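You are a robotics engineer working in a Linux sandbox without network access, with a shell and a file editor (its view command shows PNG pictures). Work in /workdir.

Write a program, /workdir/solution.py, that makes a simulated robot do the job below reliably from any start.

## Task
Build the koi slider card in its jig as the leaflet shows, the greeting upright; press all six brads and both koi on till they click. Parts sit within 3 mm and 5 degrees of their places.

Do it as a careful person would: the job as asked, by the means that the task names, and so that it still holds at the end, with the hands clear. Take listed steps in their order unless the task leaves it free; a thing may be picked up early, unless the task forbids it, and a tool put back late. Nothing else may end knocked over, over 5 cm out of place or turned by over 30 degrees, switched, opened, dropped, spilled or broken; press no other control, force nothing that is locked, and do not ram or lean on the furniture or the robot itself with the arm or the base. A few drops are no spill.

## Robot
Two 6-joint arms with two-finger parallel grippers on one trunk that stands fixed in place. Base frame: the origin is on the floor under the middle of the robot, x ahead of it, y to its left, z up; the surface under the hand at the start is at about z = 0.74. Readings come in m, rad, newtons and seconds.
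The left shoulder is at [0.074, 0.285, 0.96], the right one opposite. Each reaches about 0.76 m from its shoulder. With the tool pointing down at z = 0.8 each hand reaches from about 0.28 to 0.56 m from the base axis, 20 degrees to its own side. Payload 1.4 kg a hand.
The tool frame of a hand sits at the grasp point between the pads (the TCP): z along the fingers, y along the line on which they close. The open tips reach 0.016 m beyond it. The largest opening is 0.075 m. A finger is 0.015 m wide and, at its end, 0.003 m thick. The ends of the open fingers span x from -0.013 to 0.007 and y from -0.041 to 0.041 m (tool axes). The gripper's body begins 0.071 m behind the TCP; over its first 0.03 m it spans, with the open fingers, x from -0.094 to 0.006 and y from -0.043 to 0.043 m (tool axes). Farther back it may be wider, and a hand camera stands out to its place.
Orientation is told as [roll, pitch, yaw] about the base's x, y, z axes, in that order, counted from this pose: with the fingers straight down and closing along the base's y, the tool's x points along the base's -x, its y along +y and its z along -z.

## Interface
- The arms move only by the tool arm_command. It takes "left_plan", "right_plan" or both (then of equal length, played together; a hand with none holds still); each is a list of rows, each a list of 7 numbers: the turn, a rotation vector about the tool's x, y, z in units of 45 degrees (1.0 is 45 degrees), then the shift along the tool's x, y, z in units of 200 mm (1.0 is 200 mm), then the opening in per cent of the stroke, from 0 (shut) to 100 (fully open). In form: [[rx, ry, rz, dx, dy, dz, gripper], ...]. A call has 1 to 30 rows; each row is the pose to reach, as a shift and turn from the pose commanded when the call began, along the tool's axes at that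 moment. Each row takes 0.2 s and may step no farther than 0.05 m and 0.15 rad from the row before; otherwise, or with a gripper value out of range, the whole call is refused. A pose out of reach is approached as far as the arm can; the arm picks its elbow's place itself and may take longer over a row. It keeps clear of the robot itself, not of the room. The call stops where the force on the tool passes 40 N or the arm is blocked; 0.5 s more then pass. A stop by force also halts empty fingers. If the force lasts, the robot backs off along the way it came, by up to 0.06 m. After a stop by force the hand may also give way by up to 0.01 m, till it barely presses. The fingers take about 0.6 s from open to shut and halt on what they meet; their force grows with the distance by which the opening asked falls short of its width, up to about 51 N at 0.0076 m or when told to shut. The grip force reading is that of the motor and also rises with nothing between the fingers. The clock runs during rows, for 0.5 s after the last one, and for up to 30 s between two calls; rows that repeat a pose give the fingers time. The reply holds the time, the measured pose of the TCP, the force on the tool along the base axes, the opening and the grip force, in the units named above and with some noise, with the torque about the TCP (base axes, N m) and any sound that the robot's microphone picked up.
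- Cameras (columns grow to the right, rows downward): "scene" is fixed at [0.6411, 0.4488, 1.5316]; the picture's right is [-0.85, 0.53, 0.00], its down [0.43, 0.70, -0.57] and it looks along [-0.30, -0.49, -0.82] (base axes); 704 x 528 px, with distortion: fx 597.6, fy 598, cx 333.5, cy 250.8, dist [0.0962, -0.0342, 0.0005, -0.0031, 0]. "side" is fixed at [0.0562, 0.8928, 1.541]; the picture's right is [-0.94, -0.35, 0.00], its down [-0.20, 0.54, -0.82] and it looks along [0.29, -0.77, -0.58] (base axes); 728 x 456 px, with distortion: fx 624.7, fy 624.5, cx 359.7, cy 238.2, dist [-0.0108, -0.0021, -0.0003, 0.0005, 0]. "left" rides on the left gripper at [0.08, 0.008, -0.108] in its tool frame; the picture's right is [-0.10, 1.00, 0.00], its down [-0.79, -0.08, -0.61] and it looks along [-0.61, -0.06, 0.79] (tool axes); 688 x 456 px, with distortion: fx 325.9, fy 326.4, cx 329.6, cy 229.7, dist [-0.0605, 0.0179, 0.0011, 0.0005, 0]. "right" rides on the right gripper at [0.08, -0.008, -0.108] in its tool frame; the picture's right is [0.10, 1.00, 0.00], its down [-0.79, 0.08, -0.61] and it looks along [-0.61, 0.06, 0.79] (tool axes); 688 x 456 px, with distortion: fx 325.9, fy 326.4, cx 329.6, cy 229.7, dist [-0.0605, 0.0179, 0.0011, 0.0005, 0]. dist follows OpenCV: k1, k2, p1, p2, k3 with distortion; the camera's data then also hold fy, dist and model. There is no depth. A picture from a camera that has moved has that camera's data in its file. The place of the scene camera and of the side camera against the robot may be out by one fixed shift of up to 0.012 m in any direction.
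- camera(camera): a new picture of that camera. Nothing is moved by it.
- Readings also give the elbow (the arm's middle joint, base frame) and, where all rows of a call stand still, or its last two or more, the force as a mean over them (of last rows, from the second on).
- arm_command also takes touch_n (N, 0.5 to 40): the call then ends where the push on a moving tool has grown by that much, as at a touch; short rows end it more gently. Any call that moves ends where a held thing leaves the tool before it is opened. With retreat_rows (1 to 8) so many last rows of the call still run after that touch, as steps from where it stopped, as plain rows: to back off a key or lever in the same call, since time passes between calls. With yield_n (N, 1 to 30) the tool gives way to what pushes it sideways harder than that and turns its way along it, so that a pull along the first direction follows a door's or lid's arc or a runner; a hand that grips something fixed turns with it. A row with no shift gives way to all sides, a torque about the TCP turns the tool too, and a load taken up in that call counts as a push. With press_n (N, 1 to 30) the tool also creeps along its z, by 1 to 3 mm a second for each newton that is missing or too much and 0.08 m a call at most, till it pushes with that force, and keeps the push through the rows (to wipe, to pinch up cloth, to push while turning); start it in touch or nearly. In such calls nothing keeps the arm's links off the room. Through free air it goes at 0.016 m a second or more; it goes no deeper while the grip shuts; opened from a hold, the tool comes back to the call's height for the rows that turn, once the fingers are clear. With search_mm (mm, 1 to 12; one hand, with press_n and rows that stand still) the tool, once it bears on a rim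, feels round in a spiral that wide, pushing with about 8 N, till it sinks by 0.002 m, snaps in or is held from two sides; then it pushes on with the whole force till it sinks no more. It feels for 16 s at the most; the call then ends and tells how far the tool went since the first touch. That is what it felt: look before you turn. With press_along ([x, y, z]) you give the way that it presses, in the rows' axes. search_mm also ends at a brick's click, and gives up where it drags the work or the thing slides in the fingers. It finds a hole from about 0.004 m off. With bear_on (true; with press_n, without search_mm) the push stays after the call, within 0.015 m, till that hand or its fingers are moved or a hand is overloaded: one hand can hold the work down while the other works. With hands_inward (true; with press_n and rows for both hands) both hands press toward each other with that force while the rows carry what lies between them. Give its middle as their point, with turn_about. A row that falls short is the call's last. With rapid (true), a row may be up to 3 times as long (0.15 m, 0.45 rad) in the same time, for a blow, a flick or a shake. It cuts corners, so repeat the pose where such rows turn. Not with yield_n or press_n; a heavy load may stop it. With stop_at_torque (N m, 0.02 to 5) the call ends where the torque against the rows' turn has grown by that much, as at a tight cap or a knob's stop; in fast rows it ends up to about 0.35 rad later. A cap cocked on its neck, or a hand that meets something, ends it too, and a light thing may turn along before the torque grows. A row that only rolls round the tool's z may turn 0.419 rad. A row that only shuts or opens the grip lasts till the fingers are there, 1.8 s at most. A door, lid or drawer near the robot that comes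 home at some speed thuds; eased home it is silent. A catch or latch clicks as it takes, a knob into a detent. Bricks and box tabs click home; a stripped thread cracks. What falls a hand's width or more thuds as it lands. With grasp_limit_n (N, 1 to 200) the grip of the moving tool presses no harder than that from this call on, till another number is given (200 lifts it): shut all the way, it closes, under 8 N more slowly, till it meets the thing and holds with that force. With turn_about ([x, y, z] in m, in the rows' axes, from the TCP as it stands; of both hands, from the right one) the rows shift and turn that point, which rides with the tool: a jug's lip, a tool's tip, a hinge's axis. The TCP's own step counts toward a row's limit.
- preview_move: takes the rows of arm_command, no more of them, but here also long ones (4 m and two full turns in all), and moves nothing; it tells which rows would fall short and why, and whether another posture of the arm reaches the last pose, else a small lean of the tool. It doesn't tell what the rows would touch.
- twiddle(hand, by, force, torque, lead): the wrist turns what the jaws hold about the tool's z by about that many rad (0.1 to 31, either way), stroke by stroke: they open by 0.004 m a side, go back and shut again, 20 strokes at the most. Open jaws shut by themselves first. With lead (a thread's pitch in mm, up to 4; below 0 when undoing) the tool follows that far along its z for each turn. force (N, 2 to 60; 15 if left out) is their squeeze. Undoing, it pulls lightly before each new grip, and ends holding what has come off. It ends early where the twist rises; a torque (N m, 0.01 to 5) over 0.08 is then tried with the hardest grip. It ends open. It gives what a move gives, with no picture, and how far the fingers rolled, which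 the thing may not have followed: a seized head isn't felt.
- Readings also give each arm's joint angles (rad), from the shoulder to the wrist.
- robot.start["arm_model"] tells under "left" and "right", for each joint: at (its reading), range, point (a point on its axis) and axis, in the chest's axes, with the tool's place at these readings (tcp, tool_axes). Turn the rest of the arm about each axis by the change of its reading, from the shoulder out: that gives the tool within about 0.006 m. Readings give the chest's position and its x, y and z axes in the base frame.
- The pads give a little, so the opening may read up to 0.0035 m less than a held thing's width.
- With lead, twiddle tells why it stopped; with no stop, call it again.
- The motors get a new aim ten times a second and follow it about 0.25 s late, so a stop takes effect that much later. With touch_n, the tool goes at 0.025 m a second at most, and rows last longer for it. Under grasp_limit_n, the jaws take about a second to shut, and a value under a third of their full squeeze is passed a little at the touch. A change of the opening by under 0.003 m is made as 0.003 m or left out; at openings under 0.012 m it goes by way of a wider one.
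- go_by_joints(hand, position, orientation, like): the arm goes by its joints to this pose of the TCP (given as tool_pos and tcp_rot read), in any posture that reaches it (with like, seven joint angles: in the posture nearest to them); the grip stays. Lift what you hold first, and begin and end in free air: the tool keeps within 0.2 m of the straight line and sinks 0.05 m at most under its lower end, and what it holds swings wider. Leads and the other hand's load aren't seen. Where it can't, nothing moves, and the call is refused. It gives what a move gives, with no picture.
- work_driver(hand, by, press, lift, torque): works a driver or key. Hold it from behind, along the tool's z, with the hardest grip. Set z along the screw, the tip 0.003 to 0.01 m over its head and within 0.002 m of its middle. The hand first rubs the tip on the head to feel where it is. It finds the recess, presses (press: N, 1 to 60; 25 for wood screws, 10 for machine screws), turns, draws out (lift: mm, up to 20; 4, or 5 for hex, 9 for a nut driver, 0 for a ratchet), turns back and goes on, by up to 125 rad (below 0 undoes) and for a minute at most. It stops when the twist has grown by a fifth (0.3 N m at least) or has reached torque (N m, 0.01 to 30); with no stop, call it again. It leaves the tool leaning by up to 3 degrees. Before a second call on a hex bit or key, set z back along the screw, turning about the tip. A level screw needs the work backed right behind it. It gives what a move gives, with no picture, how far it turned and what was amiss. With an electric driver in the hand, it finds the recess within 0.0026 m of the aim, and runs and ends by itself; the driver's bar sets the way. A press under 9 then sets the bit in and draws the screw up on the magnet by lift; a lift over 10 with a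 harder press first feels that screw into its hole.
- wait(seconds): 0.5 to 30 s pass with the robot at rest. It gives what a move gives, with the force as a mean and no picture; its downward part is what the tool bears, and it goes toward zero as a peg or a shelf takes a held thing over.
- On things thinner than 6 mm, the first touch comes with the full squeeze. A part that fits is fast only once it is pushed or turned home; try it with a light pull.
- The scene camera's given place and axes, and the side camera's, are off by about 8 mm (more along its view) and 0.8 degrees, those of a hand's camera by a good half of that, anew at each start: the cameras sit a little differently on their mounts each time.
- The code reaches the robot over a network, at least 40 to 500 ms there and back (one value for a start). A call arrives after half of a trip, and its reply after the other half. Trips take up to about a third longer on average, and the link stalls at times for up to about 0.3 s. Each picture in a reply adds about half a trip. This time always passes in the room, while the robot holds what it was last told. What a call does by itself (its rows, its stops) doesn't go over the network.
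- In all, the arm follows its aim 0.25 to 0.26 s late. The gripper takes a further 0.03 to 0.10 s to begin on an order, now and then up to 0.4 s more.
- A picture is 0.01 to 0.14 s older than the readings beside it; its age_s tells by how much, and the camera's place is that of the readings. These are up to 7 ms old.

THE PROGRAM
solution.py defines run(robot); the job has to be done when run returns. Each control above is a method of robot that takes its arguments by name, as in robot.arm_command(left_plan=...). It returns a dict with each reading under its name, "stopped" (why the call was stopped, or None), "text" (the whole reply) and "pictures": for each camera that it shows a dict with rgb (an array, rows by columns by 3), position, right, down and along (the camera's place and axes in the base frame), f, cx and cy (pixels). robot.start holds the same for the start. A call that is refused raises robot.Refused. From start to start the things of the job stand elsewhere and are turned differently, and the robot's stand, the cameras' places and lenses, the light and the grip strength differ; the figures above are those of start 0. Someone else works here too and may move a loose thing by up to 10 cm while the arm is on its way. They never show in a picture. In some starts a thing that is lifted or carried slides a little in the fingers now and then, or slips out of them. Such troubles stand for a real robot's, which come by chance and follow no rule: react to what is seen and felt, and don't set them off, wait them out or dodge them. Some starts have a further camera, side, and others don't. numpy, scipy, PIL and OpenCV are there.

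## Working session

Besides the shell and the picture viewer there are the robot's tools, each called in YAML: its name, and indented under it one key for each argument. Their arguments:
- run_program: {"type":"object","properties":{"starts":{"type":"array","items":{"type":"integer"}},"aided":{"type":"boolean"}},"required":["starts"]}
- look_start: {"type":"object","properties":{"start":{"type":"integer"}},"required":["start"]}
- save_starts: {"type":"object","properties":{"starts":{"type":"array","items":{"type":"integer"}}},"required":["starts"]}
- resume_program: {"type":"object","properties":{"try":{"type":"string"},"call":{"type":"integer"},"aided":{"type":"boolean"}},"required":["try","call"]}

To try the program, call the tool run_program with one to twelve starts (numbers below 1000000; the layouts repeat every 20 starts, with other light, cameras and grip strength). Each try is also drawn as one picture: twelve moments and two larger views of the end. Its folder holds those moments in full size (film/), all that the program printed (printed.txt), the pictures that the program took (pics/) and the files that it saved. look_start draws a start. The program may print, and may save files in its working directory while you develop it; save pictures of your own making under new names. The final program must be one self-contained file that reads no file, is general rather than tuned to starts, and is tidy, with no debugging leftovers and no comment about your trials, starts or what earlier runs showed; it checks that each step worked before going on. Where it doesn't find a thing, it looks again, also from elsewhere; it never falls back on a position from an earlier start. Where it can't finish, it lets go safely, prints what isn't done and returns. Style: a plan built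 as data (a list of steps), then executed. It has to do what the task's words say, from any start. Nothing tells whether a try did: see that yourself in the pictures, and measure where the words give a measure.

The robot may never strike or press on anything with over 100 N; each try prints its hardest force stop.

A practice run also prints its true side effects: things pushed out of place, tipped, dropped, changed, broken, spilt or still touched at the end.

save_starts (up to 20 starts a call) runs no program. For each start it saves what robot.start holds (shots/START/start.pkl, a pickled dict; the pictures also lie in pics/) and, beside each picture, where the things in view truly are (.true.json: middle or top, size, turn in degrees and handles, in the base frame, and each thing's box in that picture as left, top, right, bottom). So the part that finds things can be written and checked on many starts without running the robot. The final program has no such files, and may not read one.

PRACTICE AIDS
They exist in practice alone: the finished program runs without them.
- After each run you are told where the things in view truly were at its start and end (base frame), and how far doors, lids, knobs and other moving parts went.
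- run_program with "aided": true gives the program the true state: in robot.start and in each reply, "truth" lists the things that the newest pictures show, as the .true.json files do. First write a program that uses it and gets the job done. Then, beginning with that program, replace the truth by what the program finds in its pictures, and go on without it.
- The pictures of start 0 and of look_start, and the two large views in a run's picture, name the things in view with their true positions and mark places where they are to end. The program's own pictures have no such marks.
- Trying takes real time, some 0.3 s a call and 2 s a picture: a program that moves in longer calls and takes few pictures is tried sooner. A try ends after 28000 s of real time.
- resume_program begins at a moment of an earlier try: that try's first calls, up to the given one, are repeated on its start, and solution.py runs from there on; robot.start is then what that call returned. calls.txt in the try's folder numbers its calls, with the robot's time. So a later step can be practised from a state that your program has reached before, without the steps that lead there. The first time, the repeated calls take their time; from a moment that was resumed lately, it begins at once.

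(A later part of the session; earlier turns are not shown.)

```bash
cd /workdir; ls; ls src tmp | head -150; wc -l src/*.py; ls runs | tail -5
```

```text
new
old
pics
runs
shots
solution.py
src
start0
tmp
src:
a_geo.py
b_shapes.py
build.py
c_view.py
d_arm.py
e_scene.py
f_plan.py
g_job.py
resume.py
sub.py

tmp:
ba.py
ba14.pkl
ban.py
ban2.py
base.py
bases.py
blk.pkl
blk.py
blk2.py
blk3.py
blk4.py
blob.py
brief.sh
bs.py
cal.py
cal2.py
core.py
dev.py
e1.py
e2.py
e3.py
e4.py
elb.py
explore.py
far.py
far2.py
far3.py
fb.py
fing.py
found_0.pkl
found_1.pkl
found_10.pkl
found_11.pkl
found_12.pkl
found_13.pkl
found_14.pkl
found_15.pkl
found_16.pkl
found_17.pkl
found_18.pkl
found_19.pkl
found_2.pkl
found_3.pkl
found_4.pkl
found_5.pkl
found_6.pkl
found_7.pkl
found_8.pkl
found_9.pkl
g1.txt
g2.txt
gb.py
gb2.py
gb3.py
gb_046_start249.pkl
gb_047_start252.pkl
gb_047_start254.pkl
gb_047_start255.pkl
gb_047_start256.pkl
gb_047_start258.pkl
gb_047_start259.pkl
gb_047_start263.pkl
gb_047_start266.pkl
gb_047_start269.pkl
gb_047_start270.pkl
geo.py
geo2.py
grips
gtest.py
gv.py
gview.py
hl.py
ink.py
ins.py
jk.py
jl.py
jl2.py
kin.py
lf.py
lf2.py
lg.sh
looks.py
looks_020_start0.pkl
looks_020_start2.pkl
m1.png
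m2.png
m3.png
mixt.py
mkgrips.py
mont.py
o1.txt
o2.txt
ov.py
ov2.py
picks.py
plantest.py
plat.pkl
plat.py
plat2.py
prof.py
pt1.txt
pt2.txt
pv.py
pv2.py
pv3.py
pv4.py
pv5.py
pv6.py
q1.py
q2.py
q3.py
q4.py
rd.py
reach.py
replay.py
rows.pkl
rp.py
rt.py
rt2.py
rt3.py
shots
slides.py
src_bak1
src_bak2
src_bak3
src_bak4
st.py
survtest.py
t1.py
t10.py
t11.py
t12.py
t2.py
t3.py
t4.py
t5.py
t50.py
   62 src/a_geo.py
  212 src/b_shapes.py
    6 src/build.py
  306 src/c_view.py
  330 src/d_arm.py
  338 src/e_scene.py
  300 src/f_plan.py
  410 src/g_job.py
    6 src/resume.py
    6 src/sub.py
 1976 total
047_start259
047_start263
047_start266
047_start269
047_start270
```

```bash
cd /workdir/src; cat build.py; cat a_geo.py b_shapes.py
```

```text
import sys,glob
def core(): return ''.join(open(f).read() for f in sorted(glob.glob('/workdir/src/[a-r]_*.py')))
if __name__=='__main__':
    s=core(); open('/workdir/tmp/core.py','w').write(s)
    for f in sys.argv[1:]: s+='\n\n'+open(f).read()
    open('/workdir/solution.py','w').write(s)
"""Builds the koi slider card in its jig.

Lengths are in mm. The board's frame has its origin on the board under the middle of the card,
x away from the robot, y to its left and z up. Poses are 4 x 4 matrices.
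"""
import itertools
from contextlib import suppress
from dataclasses import dataclass, field, replace

import cv2
import numpy as np
from scipy.optimize import linprog
from scipy.spatial.transform import Rotation


# ---------------------------------------------------------------- frames

def turn(vector):
    vector = np.asarray(vector, float)
    return Rotation.from_rotvec(vector.reshape(-1, 3)).as_matrix().reshape(vector.shape + (3,))


def frame(place=(0, 0, 0), vector=(0, 0, 0)):
    pose = np.eye(4)
    pose[:3, :3], pose[:3, 3] = turn(vector), place
    return pose


def put(pose, points):
    return np.asarray(points, float) @ pose[:3, :3].T + pose[:3, 3]


def gap(a, b):
    """The shift and turn, along the outer axes, that take the poses a to the poses b."""
    between = b[..., :3, :3] @ np.swapaxes(a[..., :3, :3], -1, -2)
    vector = Rotation.from_matrix(between.reshape(-1, 3, 3)).as_rotvec()
    return np.concatenate([b[..., :3, 3] - a[..., :3, 3], vector.reshape(between.shape[:-1])], -1)


def moved(pose, step):
    """The pose shifted by step[:3] and, if given, turned about its own origin by step[3:]."""
    new = pose.copy()
    new[:3, 3] += step[:3]
    if len(step) == 6:
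        new[:3, :3] = turn(step[3:]) @ pose[:3, :3]
    return new


def raised(pose, height):
    return moved(pose, (0, 0, height))


def tilt(pose):
    return np.arccos(np.clip(pose[2, 2], -1, 1))


def spread(*sigmas):
    return np.diag(np.square(np.hstack(sigmas)))


inv, norm = np.linalg.inv, np.linalg.norm


# ---------------------------------------------------------------- shapes
# A shape is a list of convex solids, each a pair of its corners and its colour.

# The table and what shows through a hole may have any colour.
COLOURS = dict(any=(130, 137, 133), wood=(190, 165, 110), white=(226, 231, 214),
               blue=(68, 110, 179), teal=(59, 177, 175), mint=(150, 215, 172),
               amber=(248, 194, 120), black=(46, 49, 47), green=(76, 148, 65),
               orange=(222, 112, 45), peach=(225, 190, 135), shade=(125, 115, 90),
               brass=(150, 110, 31), gold=(150, 110, 30), finger=(52, 53, 49))
TABLE_HEIGHT = 740
BOARD_X, BOARD_Y, BOARD_THICK = (-210, 100), (-360, 360), 9
CARD_TOP, RAIL_TOP, PIN_TOP, BRAD_TOP = 3, 10, 19, 11.5
LEAFLET_FOOT, LEAFLET_SLOPE = 132, 0.45
ROWS = dict(far=44, middle=0, near=-44)
LANES = dict(far=22, near=-22)
PIN_Y = dict(left=74, right=-74)
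WORD_GAPS = (33, 4, -18.3)       # along the banner's y, in "GO WITH THE FLOW"
RACKS = (((-41, 89), -245), ((-195, 90), 245))


def prism(outline, low, high):
    return np.array([(x, y, z) for z in (low, high) for x, y in outline], float)


def block(xs, ys, low, high):
    return prism(list(itertools.product(xs, ys)), low, high)


def ring(radius, x=0, y=0):
    angle = np.arange(24) * np.pi / 12
    return np.c_[x + radius * np.cos(angle), y + radius * np.sin(angle)]


def lathe(profile, x=0, y=0):
    return np.vstack([np.c_[ring(radius, x, y), np.full(24, z)] for radius, z in profile])


def punched(solids, top):
    return solids + [(lathe([(2.4, top + 0.01)], 0, y), 'any') for y in PIN_Y.values()]


def band(colour, near, far):
    ends = [(block((-21, 21), (24.5 * s, 89 * s), 0, 3), colour) for s in (-1, 1)]
    return punched(ends + [(block((near, far), (-25, 25), 0, 3), colour)], 3)


def banner():
    halves = [[(0, -83.5), (10 * s, -87), (10 * s, 87), (0, 83.5)] for s in (-1, 1)]
    return punched([(prism(half, 0, 3), 'white') for half in halves], 3)


def koi():
    """Its origin is under the middle of its socket; its head points along -y."""
    body = np.array([(0.8, -22.2), (3.8, -20), (5.6, -17), (6.7, -13), (6.9, -8), (6.3, -3), (5.1, 3), (3.5, 9),
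                     (1.2, 18.2), (-1.9, 18.2), (-3.8, 14), (-5.1, 9), (-6, 3), (-5.9, -3), (-5.4, -8),
                     (-4.5, -13), (-3.2, -17), (-1.7, -20)])
    solids = [(prism(body, 9, 9.01), 'orange'), (prism(body * 1.03, 6, 9), 'peach'),
              (lathe([(7.5, 0), (7.5, 5.9)]), 'shade'),
              (prism(ring(1) * (3.1, 3.7) + (1.3, -7.5), 9, 9.02), 'white'),
              (prism(ring(1) * (2.5, 3.2) + (-1.1, 4.5), 9, 9.02), 'white')]
    for s in (-1, 1):
        tail = [(0, 16), (2.8 * s, 16.3), (7 * s, 22), (8.9 * s, 28.7), (0, 25.3)]
        fin = [(6 * s, -2), (11.8 * s, -0.8), (10.7 * s, -8), (6 * s, -10.5)]
        solids += [(prism(tail, 6, 8.9), 'peach'), (prism(fin, 6, 8.9), 'peach')]
    return solids


def card():
    top = CARD_TOP
    solids = [(block((-69, 69), (-92, 92), 0, top), 'white')]
    for x, colour in zip(ROWS.values(), ('mint', 'teal', 'blue')):
        solids.append((block((x - 12, x + 12), (-88, 88), top, top + 0.01), colour))
    for x in LANES.values():
        solids.append((prism(np.vstack([ring(8, x, 23), ring(8, x, -23)]), top, top + 0.01), 'amber'))
    return solids


def jig():
    """The board with all that is fixed on it."""
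    solids = [(block(BOARD_X, BOARD_Y, -BOARD_THICK, 0), 'wood')] + card()
    for s, t in itertools.product((-1, 1), repeat=2):
        solids += [(block((50 * s, 79 * s), (92.5 * t, 101 * t), 0, 7), 'wood'),
                   (block((69.5 * s, 79 * s), (71 * t, 101 * t), 0, 7), 'wood'),
                   (block((14 * s, 30 * s), (34.5 * t, 41 * t), CARD_TOP, 6.9), 'white')]
    for (xs, y), side in itertools.product(RACKS, (-45, 45)):
        solids.append((block(xs, (y + side - 4, y + side + 4), 0, RAIL_TOP), 'wood'))
    for x, y in itertools.product((-90, -160), (-190, -290)):
        solids.append((lathe([(11, 0), (11, 8)], x, y), 'wood'))
    for x, y in itertools.product(ROWS.values(), PIN_Y.values()):
        for low, high in ((CARD_TOP, 6.9), (6.9, 9.9), (9.9, 12.9)):
            solids.append((lathe([(2, low), (2, high)], x, y), 'brass'))
        solids.append((lathe([(2, 12.9), (2, 16), (0.6, PIN_TOP)], x, y), 'brass'))
    return solids


SHAPES = {
    'strip': punched([(block((-8, 8), (-85, 85), 0, 4), 'black')], 4),
    'mint band': band('mint', -15.3, 21),
    'teal band': band('teal', -15.3, 15.3),
    'blue band': band('blue', -21, 15.3),
    'banner': banner(),
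    'lily pad': [(lathe([(16.8, 0), (16.8, 3)]), 'green'), (lathe([(2.5, 3.01)]), 'any')],
    'slider': [(lathe([(13, 0), (13, 3)]), 'white'), (lathe([(5, 3), (5, 6.9)]), 'white'),
               (lathe([(5, 6.9), (5, 13)]), 'white')],
    'brad': [(lathe([(7, 0), (7, 7.8), (6, 9.8), (3.5, 11.1), (1, BRAD_TOP)]), 'gold')],
    'koi': koi(),
}

STROKE = 75
# Cuts through a finger in the tool's frame: z; x of the camera's side and of the flank;
# y of the outer face and of the flank's inner edge, both counted from the pad.
FINGER = np.array([(16, 5.4, -3.7, 2, 0), (15.06, 7.06, -5.43, 2.52, 0), (0.9, 6.77, -17.72, 5.24, 0),
                   (-11.45, 6.96, -28.85, 7.31, 0.77), (-28.8, 7.25, -42.4, 14.21, 1.4),
                   (-49, 7.22, -66, 22.74, 2), (-66, 9, -93, 28, 2.5)])
PAD_HALF, PAD_THICK, PAD_END = 7.5, 3, 16.5          # a square block within the rounded fingertip
BODY = [(block((-94, 8), (-45, 45), -100, -66), 'finger')]
CAMERA_CASE = ((63, -95), (80, -95), (97, -95), (104, -104), (111, -113), (77, -140))     # x and z of its outline
# Points on the camera's line of sight to the fingertips.
SIGHT = np.linspace((80, 0, -108), (24, 0, -24), 20)
# The plate on which both arms stand, in the robot's frame; it overhangs the table.
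LEDGE_FRONT, LEDGE_Z = 165, (785, 860)
LEDGE = [(block((0, LEDGE_FRONT), (-440, 440), *LEDGE_Z), 'finger')]


def fingers(opening):
    cuts = [[(near, 0, z), (near, outer, z), (flank, max(outer, inner), z), (flank, inner, z)]
            for z, near, flank, outer, inner in FINGER]
    return [((np.array(a + b) + (0, opening / 2, 0)) * (1, s, 1), 'finger')
            for a, b in zip(cuts, cuts[1:]) for s in (-1, 1)]


def hand_points(opening):
    """Points all over the fingers, the gripper's body and its camera, in the tool's frame."""
    levels = np.r_[PAD_END, 13:-12:-3, -16:-67:-10]
    flanks, outers = (np.interp(-levels, -FINGER[:, 0], FINGER[:, i]) for i in (2, 3))
    points = [(x, s * (opening / 2 + y), z) for z, flank, outer in zip(levels, flanks, outers)
              for x in np.linspace(PAD_HALF, min(flank, -PAD_HALF), 6) for y in (0, max(outer, PAD_THICK)) for s in (-1, 1)]
    points += itertools.product(np.linspace(-114, 10, 6), (-45, 0, 45), (-68, -100))
    points += [(x, y, z) for x, z in CAMERA_CASE for y in range(-30, 31, 10)]
    return np.array(points, float)


OPEN_HAND = hand_points(STROKE)


@dataclass(eq=False)
class Thing:
    kind: str
    solids: list
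    pose: np.ndarray
    seen: int = 0                                    # how many edge points its last measure rested on
    outlines: list = field(default_factory=list)     # of a brad, since it was last moved
    doubts: int = 0                                  # signs that a brad, which looks upright, is on its head

    def corners(self):
        return put(self.pose, np.vstack([corners for corners, _ in self.solids]))

    def layer(self, corners):
        """The height by which one of its solids is drawn over others; a slight tilt does not reorder them."""
        up = (0, 0, 1) if self.pose[2, 2] > 0.9 else self.pose[2, :3]
        return self.pose[2, 3] + (corners @ up).max()


class Relief:
    """How high things stand over each mm of the table, widened by a margin.

    The leaflet's ends are not known, but a part that lies beyond its foot shows a narrow bay of free table.
    """
    CORNER = np.array([-450, -600])

    def __init__(self, things, margin=0, part=None):
        self.cells, self.feet = np.full((1200, 800), -BOARD_THICK, np.float32), np.full(1200, LEAFLET_FOOT)
        if part:
            x, y, _ = part.corners().T
            bay = abs(np.arange(1200) + self.CORNER[1] - y.mean()) < np.ptp(y) / 2 + 28
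            self.feet[bay] = max(LEAFLET_FOOT, x.max() + 10)
        solids = [put(thing.pose, corners) for thing in things for corners, _ in thing.solids]
        for corners in sorted(solids, key=lambda corners: corners[:, 2].max()):
            flat = ((corners[:, :2] - self.CORNER) * 16).astype(np.int32)
            cv2.fillConvexPoly(self.cells, cv2.convexHull(flat), corners[:, 2].max(), shift=4)
        self.cells = cv2.dilate(self.cells, cv2.getStructuringElement(cv2.MORPH_ELLIPSE, (2 * margin + 1,) * 2))

    def index(self, points):
        index = np.clip(np.rint(points[..., :2] - self.CORNER).astype(int), 0, (799, 1199))
        return index[..., 1], index[..., 0]

    def at(self, points):
        return self.cells[self.index(points)]

    def settle(self, pose, points):
        """How a level part with these points on its underside would come to rest: its middle as low as can be."""
        lifts = self.at(put(pose, points)) - points[:, 2]
        height, x, y = linprog((1, 0, 0), -np.insert(points[:, :2], 0, 1, 1), -lifts, bounds=[(None, None)] + [(-0.6, 0.6)] * 2).x
        return raised(pose, height - pose[2, 3]) @ frame(vector=np.arctan((y, -x, 0)))

    def room(self, poses, points):
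        """How far these points clear everything at each pose, the leaning leaflet included."""
        points = np.einsum('nij,kj->nki', poses[:, :3, :3], points) + poses[:, None, :3, 3]
        rows, columns = self.index(points)
        leaflet = (points[..., 0] - self.feet[rows]) / LEAFLET_SLOPE - BOARD_THICK
        return (points[..., 2] - np.maximum(self.cells[rows, columns], leaflet)).min(1)


def underside(solids):
    """Points all over the lower faces of a shape, a little inside its outline."""
    grid = np.array(list(itertools.product(range(-20, 21, 2), range(-88, 89, 2), [0])), float)
    grid[:, 2] = -Relief([Thing('mirrored', solids, np.diag([0.9, 0.9, -1, 1]))]).at(grid)
    return grid[grid[:, 2] < BOARD_THICK - 1]


UNDERSIDES = {name: underside(solids) for name, solids in SHAPES.items()}
```

```bash
cd /workdir/src; cat c_view.py
```

```text
# ---------------------------------------------------------------- pictures

def colour_gap(a, b):
    """How far apart two colours are, squared; brightness counts for less than hue."""
    d = np.log(a + 12) - np.log(b + 12)
    mean = d.mean(-1)
    return ((d - mean[..., None]) ** 2).sum(-1) / 0.16 ** 2 + (mean / 0.5) ** 2


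def warmth(colours):
    """Gold mirrors its surroundings and lies in its own shadow: only this ratio sets it off."""
    return np.log((colours[..., 0] + 4) / (colours[..., 2] + 4))


def stencil(solids, names, yaw, grain, half):
    """A turned shape from above: each cell holds the number of its colour among the names."""
    cells = np.zeros((2 * half + 1,) * 2, np.uint8)
    for corners, colour in sorted(solids, key=lambda solid: solid[0][:, 2].max()):
        if colour in names:
            flat = (put(frame(vector=(0, 0, yaw)), corners)[:, :2] / grain + half) * 16
            cv2.fillConvexPoly(cells, cv2.convexHull(flat.astype(np.int32)), names.index(colour) + 1, shift=4)
    return cells


@dataclass
class Fit:
    pose: np.ndarray
    information: np.ndarray
    seen: int
    support: float

    @property
    def worth(self):
        return self.support * self.seen / (self.seen + 5)


class View:
    """A picture, freed of distortion, with its camera's pose in the board's frame."""
    MARGIN, NEAR = 20, 15
    INDEPENDENT = 50             # neighbouring edge points err alike: no more than so many count

    def __init__(self, picture):
        self.focal = np.array([picture['f'], picture.get('fy', picture['f'])])
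        self.centre = np.array([picture['cx'], picture['cy']]) + self.MARGIN
        lens = np.diag([*self.focal, 1.0])
        ideal = lens.copy()
        lens[:2, 2], ideal[:2, 2] = self.centre - self.MARGIN, self.centre
        rows, columns = picture['rgb'].shape[:2]
        u, v = cv2.initUndistortRectifyMap(
            lens, np.array(picture.get('dist', [0] * 5), float), None, ideal,
            (columns + 2 * self.MARGIN, rows + 2 * self.MARGIN), cv2.CV_32FC1)
        smooth = cv2.GaussianBlur(picture['rgb'].astype(np.float32), (0, 0), 0.7)
        self.image = cv2.remap(smooth, u, v, cv2.INTER_CUBIC, borderMode=cv2.BORDER_REPLICATE).clip(0)
        self.hidden = (u < 1) | (v < 1) | (u > columns - 2) | (v > rows - 2)
        self.pose = frame(np.array(picture['position']) * 1000, Rotation.from_matrix(
            np.array([picture['right'], picture['down'], picture['along']]).T).as_rotvec())

    def pixels(self, local):
        return local[..., :2] / np.maximum(local[..., 2:], 1) * self.focal + self.centre

    def project(self, points):
        return self.pixels(put(inv(self.pose), points))

    def sample(self, layer, pixels, mode=cv2.INTER_NEAREST):
        pixels = pixels.astype(np.float32)
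        return cv2.remap(layer, pixels[..., 0], pixels[..., 1], mode, borderMode=cv2.BORDER_REPLICATE)

    def outline(self, local):
        """The corners on the outline of a convex solid, all in the camera's frame."""
        front = local[:, 2] > self.NEAR
        if not front.any():
            return local[:0]
        if not front.all():
            a, b = local[front][:, None], local[~front][None]
            cut = a + (b - a) * (a[..., 2:] - self.NEAR) / (a[..., 2:] - b[..., 2:])
            local = np.vstack([local[front], cut.reshape(-1, 3)])
        return local[cv2.convexHull(self.pixels(local).astype(np.float32), returnPoints=False)[:, 0]]

    def draw(self, things):
        """The number of the solid that each pixel should show, and these solids, lowest first."""
        solids = [(corners, colour, thing) for thing in things for corners, colour in thing.solids]
        solids.sort(key=lambda solid: solid[2].layer(solid[0]))
        numbers, drawn, to_camera = np.zeros(self.hidden.shape, np.uint8), [], inv(self.pose)
        for corners, colour, thing in solids:
            outline = self.outline(put(to_camera @ thing.pose, corners))
            if len(outline) > 2:
                drawn.append((outline, colour, thing))
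                cv2.fillConvexPoly(numbers, (self.pixels(outline) * 16).astype(np.int32), len(drawn), shift=4)
        colours = np.array([COLOURS['any']] + [COLOURS[solid[1]] for solid in drawn], np.float32)
        return numbers, drawn, colours

    def hide(self, thing):
        self.hidden |= cv2.dilate(self.draw([thing])[0], np.ones((5, 5))) > 0

    def balance(self, things):
        """Scales the colours so that the board has its known colour."""
        numbers, _, colours = self.draw(things)
        wood = (colours == COLOURS['wood']).all(1)[numbers] & ~self.hidden
        if wood.sum() > 3000:
            self.image *= np.float32(COLOURS['wood']) / np.median(self.image[wood], 0)

    def edges(self, things, wanted):
        """Points on the visible outlines of the wanted things, their normals and the colours within and without."""
        numbers, drawn, colours = self.draw(things)
        points, normals, own = [np.zeros((0, 3))], [np.zeros((0, 2))], []
        for number, (a, _, thing) in enumerate(drawn, 1):
            if thing in wanted:
                b = np.roll(a, -1, 0)
                length = norm(b - a, axis=1)
                counts = length / np.clip(length / 8, 1 if len(wanted) == 1 else 2, 5)
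                ends = np.cumsum(counts)
                at = np.arange(0.5, ends[-1])
                k = np.searchsorted(ends, at)
                points.append(b[k] - (b - a)[k] * ((ends[k] - at) / counts[k])[:, None])
                along = (self.pixels(b) - self.pixels(a))[k]
                normals.append(along[:, ::-1] * (1, -1) / norm(along, axis=1)[:, None])
                own += [number] * len(k)
        points, normals, own = np.vstack(points), np.vstack(normals), np.array(own, int)
        if not len(own):
            return points, normals, points, points
        probes = self.pixels(points)[:, None] + normals[:, None] * np.array([-3, -1.5, 2, 3.5])[:, None]
        there = self.sample(numbers, probes)
        inner, outer = colours[own], colours[there[:, 2]]
        plain = there[:, 2] == there[:, 3]
        keep = ((there[:, 0] == own) & (there[:, 1] == own) & (there[:, 2:].max(1) < own)
                & (plain | (len(wanted) == 1)) & (colour_gap(inner, outer) > 1.5) & (norm(points, axis=1) < 520)
                & ~self.sample(self.hidden.view(np.uint8), probes).any(1))
        outer[~plain] = COLOURS['any']
        return put(self.pose, points[keep]), normals[keep], inner[keep], outer[keep]

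    def seek(self, pixels, normals, inner, outer, reach):
        """How far along its normal each edge lies in the picture; nan where there is none."""
        along = np.arange(-reach - 3, reach + 3.01, 0.5)
        profile = self.sample(self.image, pixels[:, None] + normals[:, None] * along[:, None],
                              cv2.INTER_CUBIC).clip(0)
        unit = inner / norm(inner, axis=1)[:, None]
        hue = outer - unit * (outer * unit).sum(1)[:, None]
        by_hue = (norm(hue, axis=1) > 25) & (np.minimum(inner.sum(1), outer.sum(1)) > 200)
        shadowed = profile[:, abs(along - 1) < 3].sum(2).min(1) < 0.55 * np.minimum(inner.sum(1), outer.sum(1))
        hue -= 0.2 * unit * (norm(hue, axis=1) * shadowed)[:, None]
        way = np.where(by_hue[:, None], hue, outer - inner)
        change, along = (profile[:, 2:] - profile[:, :-2])[:, 4:-4], along[5:-5]
        known = [(side != COLOURS['any']).any(1)[:, None] for side in (inner, outer)]
        slope = np.where(known[0] & known[1], np.einsum('ijk,ik->ij', change, way / (norm(way, axis=1)[:, None] + 1e-6)),
                         norm(change, axis=2))
        unlike = (colour_gap(profile[:, :-10], inner[:, None]) * known[0]
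                  + colour_gap(profile[:, 10:], outer[:, None]) * known[1])
        gold = (inner == COLOURS['gold']).all(1)
        warm = warmth(profile[gold]).clip(None, 1.45)
        slope[gold] = 60 * (warm[:, :-2] - warm[:, 2:])[:, 4:-4]
        unlike[gold] = 40 * ((1.1 - warm[:, :-10]).clip(0) ** 2 + (warm[:, 10:] - 0.9).clip(0) ** 2)
        score = slope * np.exp(-0.15 * unlike - 0.5 * (along / reach) ** 2)
        peak = (slope[:, 1:-1] >= slope[:, :-2]) & (slope[:, 1:-1] > slope[:, 2:])
        k, i = (score[:, 1:-1] * peak).argmax(1) + 1, np.arange(len(pixels))
        before, at, after = slope[i, k - 1], slope[i, k], slope[i, k + 1]
        offset = along[k] + 0.25 * (before - after) / np.minimum(before - 2 * at + after, -1e-6)
        return np.where(peak[i, k - 1] & (score[i, k] > 2), offset, np.nan)

    def fit(self, things, wanted, mover, doubt, reaches, prior=None):
        """Moves the mover (a thing or this view) till the wanted things' edges match the picture."""
        prior = mover.pose if prior is None else prior
        weight, sign = inv(doubt), -1 if mover is self else 1
        fit = Fit(mover.pose, np.zeros((6, 6)), 0, 0.0)
        for reach in reaches:
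            points, normals, inner, outer = self.edges(things, wanted)
            if len(points) < 6:
                return Fit(mover.pose, np.zeros((6, 6)), len(points), 0.0)
            pixels = self.project(points)
            offset = self.seek(pixels, normals, inner, outer, reach)
            found = ~np.isnan(offset)
            normals, goal = normals[found], (pixels + normals * offset[:, None])[found]
            own = put(inv(mover.pose), points[found])
            for scale in np.geomspace(reach / 2, max(reach / 6, 0.5), 5):
                where = points[found] if mover is self else put(mover.pose, own)
                local = put(inv(self.pose), where)
                error = ((self.pixels(local) - goal) * normals).sum(1)
                flat = normals * self.focal / local[:, 2:]
                slope = np.c_[flat, -(flat * local[:, :2]).sum(1) / local[:, 2]] @ self.pose[:3, :3].T
                slope = sign * np.c_[slope, np.cross(where - mover.pose[:3, 3], slope)]
                trust = 1 / (1 + (error / scale) ** 2) / (2 * scale) ** 2 / (1 + len(error) / self.INDEPENDENT)
                # Blur may swell or shrink an outline as a whole; that tells nothing of the pose.
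                weighted = (slope - trust @ slope / (trust.sum() + 3)).T * trust
                information = weighted @ slope
                step = np.linalg.solve(information + weight, weight @ gap(mover.pose, prior) - weighted @ error)
                mover.pose = moved(mover.pose, step)
            matched = np.abs(error) < 1.2 * np.maximum(1, 120 / local[:, 2])
            fit = Fit(mover.pose, information, len(points), matched.sum() / len(points))
        return fit

    def shows_brad(self, pose):
        core = put(pose, lathe([(4, 3), (4, 8)]))
        return (warmth(self.sample(self.image, self.project(core)[None])) > 1).mean() > 0.3

    def shows_hole(self, pose):
        """Whether the top of a brad that seems to stand is an even face round a dark hole."""
        middles = np.array(list(itertools.product(np.arange(-3, 3.1, 0.5), repeat=2)))[:, None]

        def light(*radii):
            points = put(pose, np.insert(middles + np.vstack([ring(radius) for radius in radii]), 2, BRAD_TOP, 2))
            logs = np.log(self.sample(self.image, self.project(points), cv2.INTER_LINEAR).mean(2) + 8)
            return np.median(logs, 1), abs(logs - np.median(logs, 1, keepdims=True)).mean(1)
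        face, uneven = light(4.4, 5.4)
        return (face - np.minimum(light(1.3)[0], light(2.3)[0]) - 5 * uneven).max() > 0.3

    def brads(self, known):
        """Yields each patch of gold that is the size of a brad and none of the known things: its place and outline."""
        gold = cv2.morphologyEx(np.uint8(warmth(self.image) > 1), cv2.MORPH_OPEN, np.ones((3, 3)))
        numbers, drawn, _ = self.draw(known)
        explained = np.array([False] + [thing.kind in ('brad', 'koi') for _, _, thing in drawn])[numbers]
        rim = cv2.morphologyEx(np.uint8(numbers > 0), cv2.MORPH_GRADIENT, np.ones((7, 7)))
        _, _, sizes, middles = cv2.connectedComponentsWithStats(gold)
        for middle in middles[1:][sizes[1:, 4] > 40]:
            ray = self.pose[:3, :3] @ (*(middle - self.centre) / self.focal, 1)
            depth = -self.pose[2, 3] / ray[2]
            if 50 < depth < 400 and not explained[int(middle[1]), int(middle[0])]:
                outline = self.tangents(middle, depth / self.focal[0], rim)
                if outline:
                    yield self.pose[:3, 3] + depth * ray, outline

    def tangents(self, middle, grain, rim):
        """Planes that touch the patch of gold round this pixel: their normals, offsets and weights; or None.

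        Those on the board's rim count for little, as it may cut the patch off.
        """
        grid = np.arange(-14, 14.1, 0.2)
        pixels = middle + np.stack(np.meshgrid(grid, grid), -1) / grain
        colours = self.sample(self.image, pixels, cv2.INTER_CUBIC).clip(0)
        gold = warmth(colours) > 1
        labels = cv2.connectedComponents(np.uint8(gold))[1]
        blob = gold & (labels == np.bincount(labels[45:-45, 45:-45].ravel(), gold[45:-45, 45:-45].ravel()).argmax())
        unclear = self.sample(self.hidden.view(np.uint8), pixels) > 0
        unclear[[0, -1]] = unclear[:, [0, -1]] = True
        if not 80 < blob.sum() * 0.2 ** 2 < 380 or unclear[cv2.dilate(np.uint8(blob), np.ones((7, 7))) > 0].any():
            return None
        red, green, _ = np.median(colours[blob], 0)
        if red > 1.65 * green:
            return None
        ways = ring(1)
        touches = pixels[blob][(pixels[blob] @ ways.T).argmax(0)]
        normals = np.c_[ways, -((touches - self.centre) / self.focal * ways).sum(1)] @ self.pose[:3, :3].T
        normals /= norm(normals, axis=1)[:, None]
        own = 0.7 * grain + 3.0 * self.sample(rim, touches[None])[0]
        doubt = np.diag(own ** 2) + 0.5 ** 2 * normals @ normals.T + grain ** 2
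        return normals, normals @ self.pose[:3, 3], inv(np.linalg.cholesky(doubt))

    def reading_way(self, pose):
        """Above 0 if the gaps between the banner's words lie as this pose has it, below 0 if the other way round."""
        ys = np.arange(-60, 60.1, 0.5)
        pixels = self.project(put(pose, np.stack(np.broadcast_arrays(np.linspace(-3, 3, 13), ys[:, None], 3), -1)))
        if self.sample(self.hidden.view(np.uint8), pixels).any():
            return 0.0
        light = np.log(self.sample(self.image, pixels, cv2.INTER_LINEAR).mean((1, 2)) + 1)
        spaces = np.convolve(light, np.ones(7) / 7, 'same') - np.convolve(light, np.ones(25) / 25, 'same')
        places = np.multiply.outer((1, -1), WORD_GAPS)[:, None] + np.arange(-4, 4.1, 0.5)[:, None]
        forward, backward = np.interp(places, ys, spaces).mean(2).max(1)
        return forward - backward

    def plan_view(self, area, height, grain):
        """A grid on a level plane: its x and y, its pixels, their colours and which are in sight."""
        xs, ys = (np.arange(low, high, grain) for low, high in area)
        pixels = self.project(np.stack(np.broadcast_arrays(xs, ys[:, None], height), -1))
        return (xs, ys, pixels, self.sample(self.image, pixels, cv2.INTER_LINEAR),
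                self.sample(self.hidden.view(np.uint8), pixels) == 0)

    def find_card(self, area, yaws):
        """How well and where the bare card matches best, whatever the light."""
        def hues(colours):
            logs = np.log(np.float32(colours) + 12)
            return logs - 0.7 * logs.mean(-1, keepdims=True)
        xs, ys, _, seen, visible = self.plan_view(area, CARD_TOP, 3)
        seen[~visible] = np.median(seen[visible], 0) if visible.any() else 0
        names, half, hits = ['white', 'mint', 'teal', 'blue', 'amber'], 42, []
        palette = hues([COLOURS[name] for name in ['wood'] + names])
        for yaw in yaws:
            score = cv2.matchTemplate(hues(seen), palette[stencil(card(), names, yaw, 3, half)], cv2.TM_CCOEFF_NORMED)
            _, best, _, (i, j) = cv2.minMaxLoc(score * visible[half:-half, half:-half])
            hits.append((best, frame((xs[i + half], ys[j + half], 0), (0, 0, yaw))))
        return max(hits, key=lambda hit: hit[0])

    def spot(self, solids, known, height, area, yaws, grain):
        """Poses at which a level shape explains the picture better than the known things, best first."""
        corners = np.vstack([corners for corners, _ in solids])
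        xs, ys, pixels, seen, visible = self.plan_view(area, height + corners[:, 2].mean(), grain)
        numbers, _, colours = self.draw(known)
        expected = colours[self.sample(numbers, pixels)]
        unexplained = np.minimum(colour_gap(seen, expected), 8)
        names = list(dict.fromkeys(colour for _, colour in solids if colour not in ('any', 'shade', 'peach')))
        evidence = []
        for colour in np.float32([COLOURS[name] for name in names]):
            gain = unexplained - np.minimum(colour_gap(seen, colour), 8)
            evidence.append(np.clip(gain / np.clip(colour_gap(expected, colour), 1.5, 5), -1, 1) * visible)
        half, scores = int((norm(corners[:, :2], axis=1).max() + 8) / grain), []
        for yaw in yaws:
            shape = stencil(solids, names, yaw, grain, half)
            inner, outer = (cv2.dilate(shape, np.ones((2 * int(mm / grain) + 1,) * 2)) > 0 for mm in (3, 7))
            around = np.float32(outer & ~inner)
            score = -cv2.filter2D(evidence[0].clip(0), -1, around / around.sum())
            for number, layer in enumerate(evidence, 1):
                score += cv2.filter2D(layer, -1, np.float32(shape == number) / np.count_nonzero(shape))
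            scores.append(score)
        best, which = np.max(scores, 0), np.argmax(scores, 0)
        peaks = np.argwhere((best == cv2.dilate(best, np.ones((int(14 / grain),) * 2))) & (best > 0.25))
        return [frame((xs[i], ys[j], height), (0, 0, yaws[which[j, i]]))
                for j, i in sorted(peaks, key=lambda peak: -best[tuple(peak)])[:10]]
```

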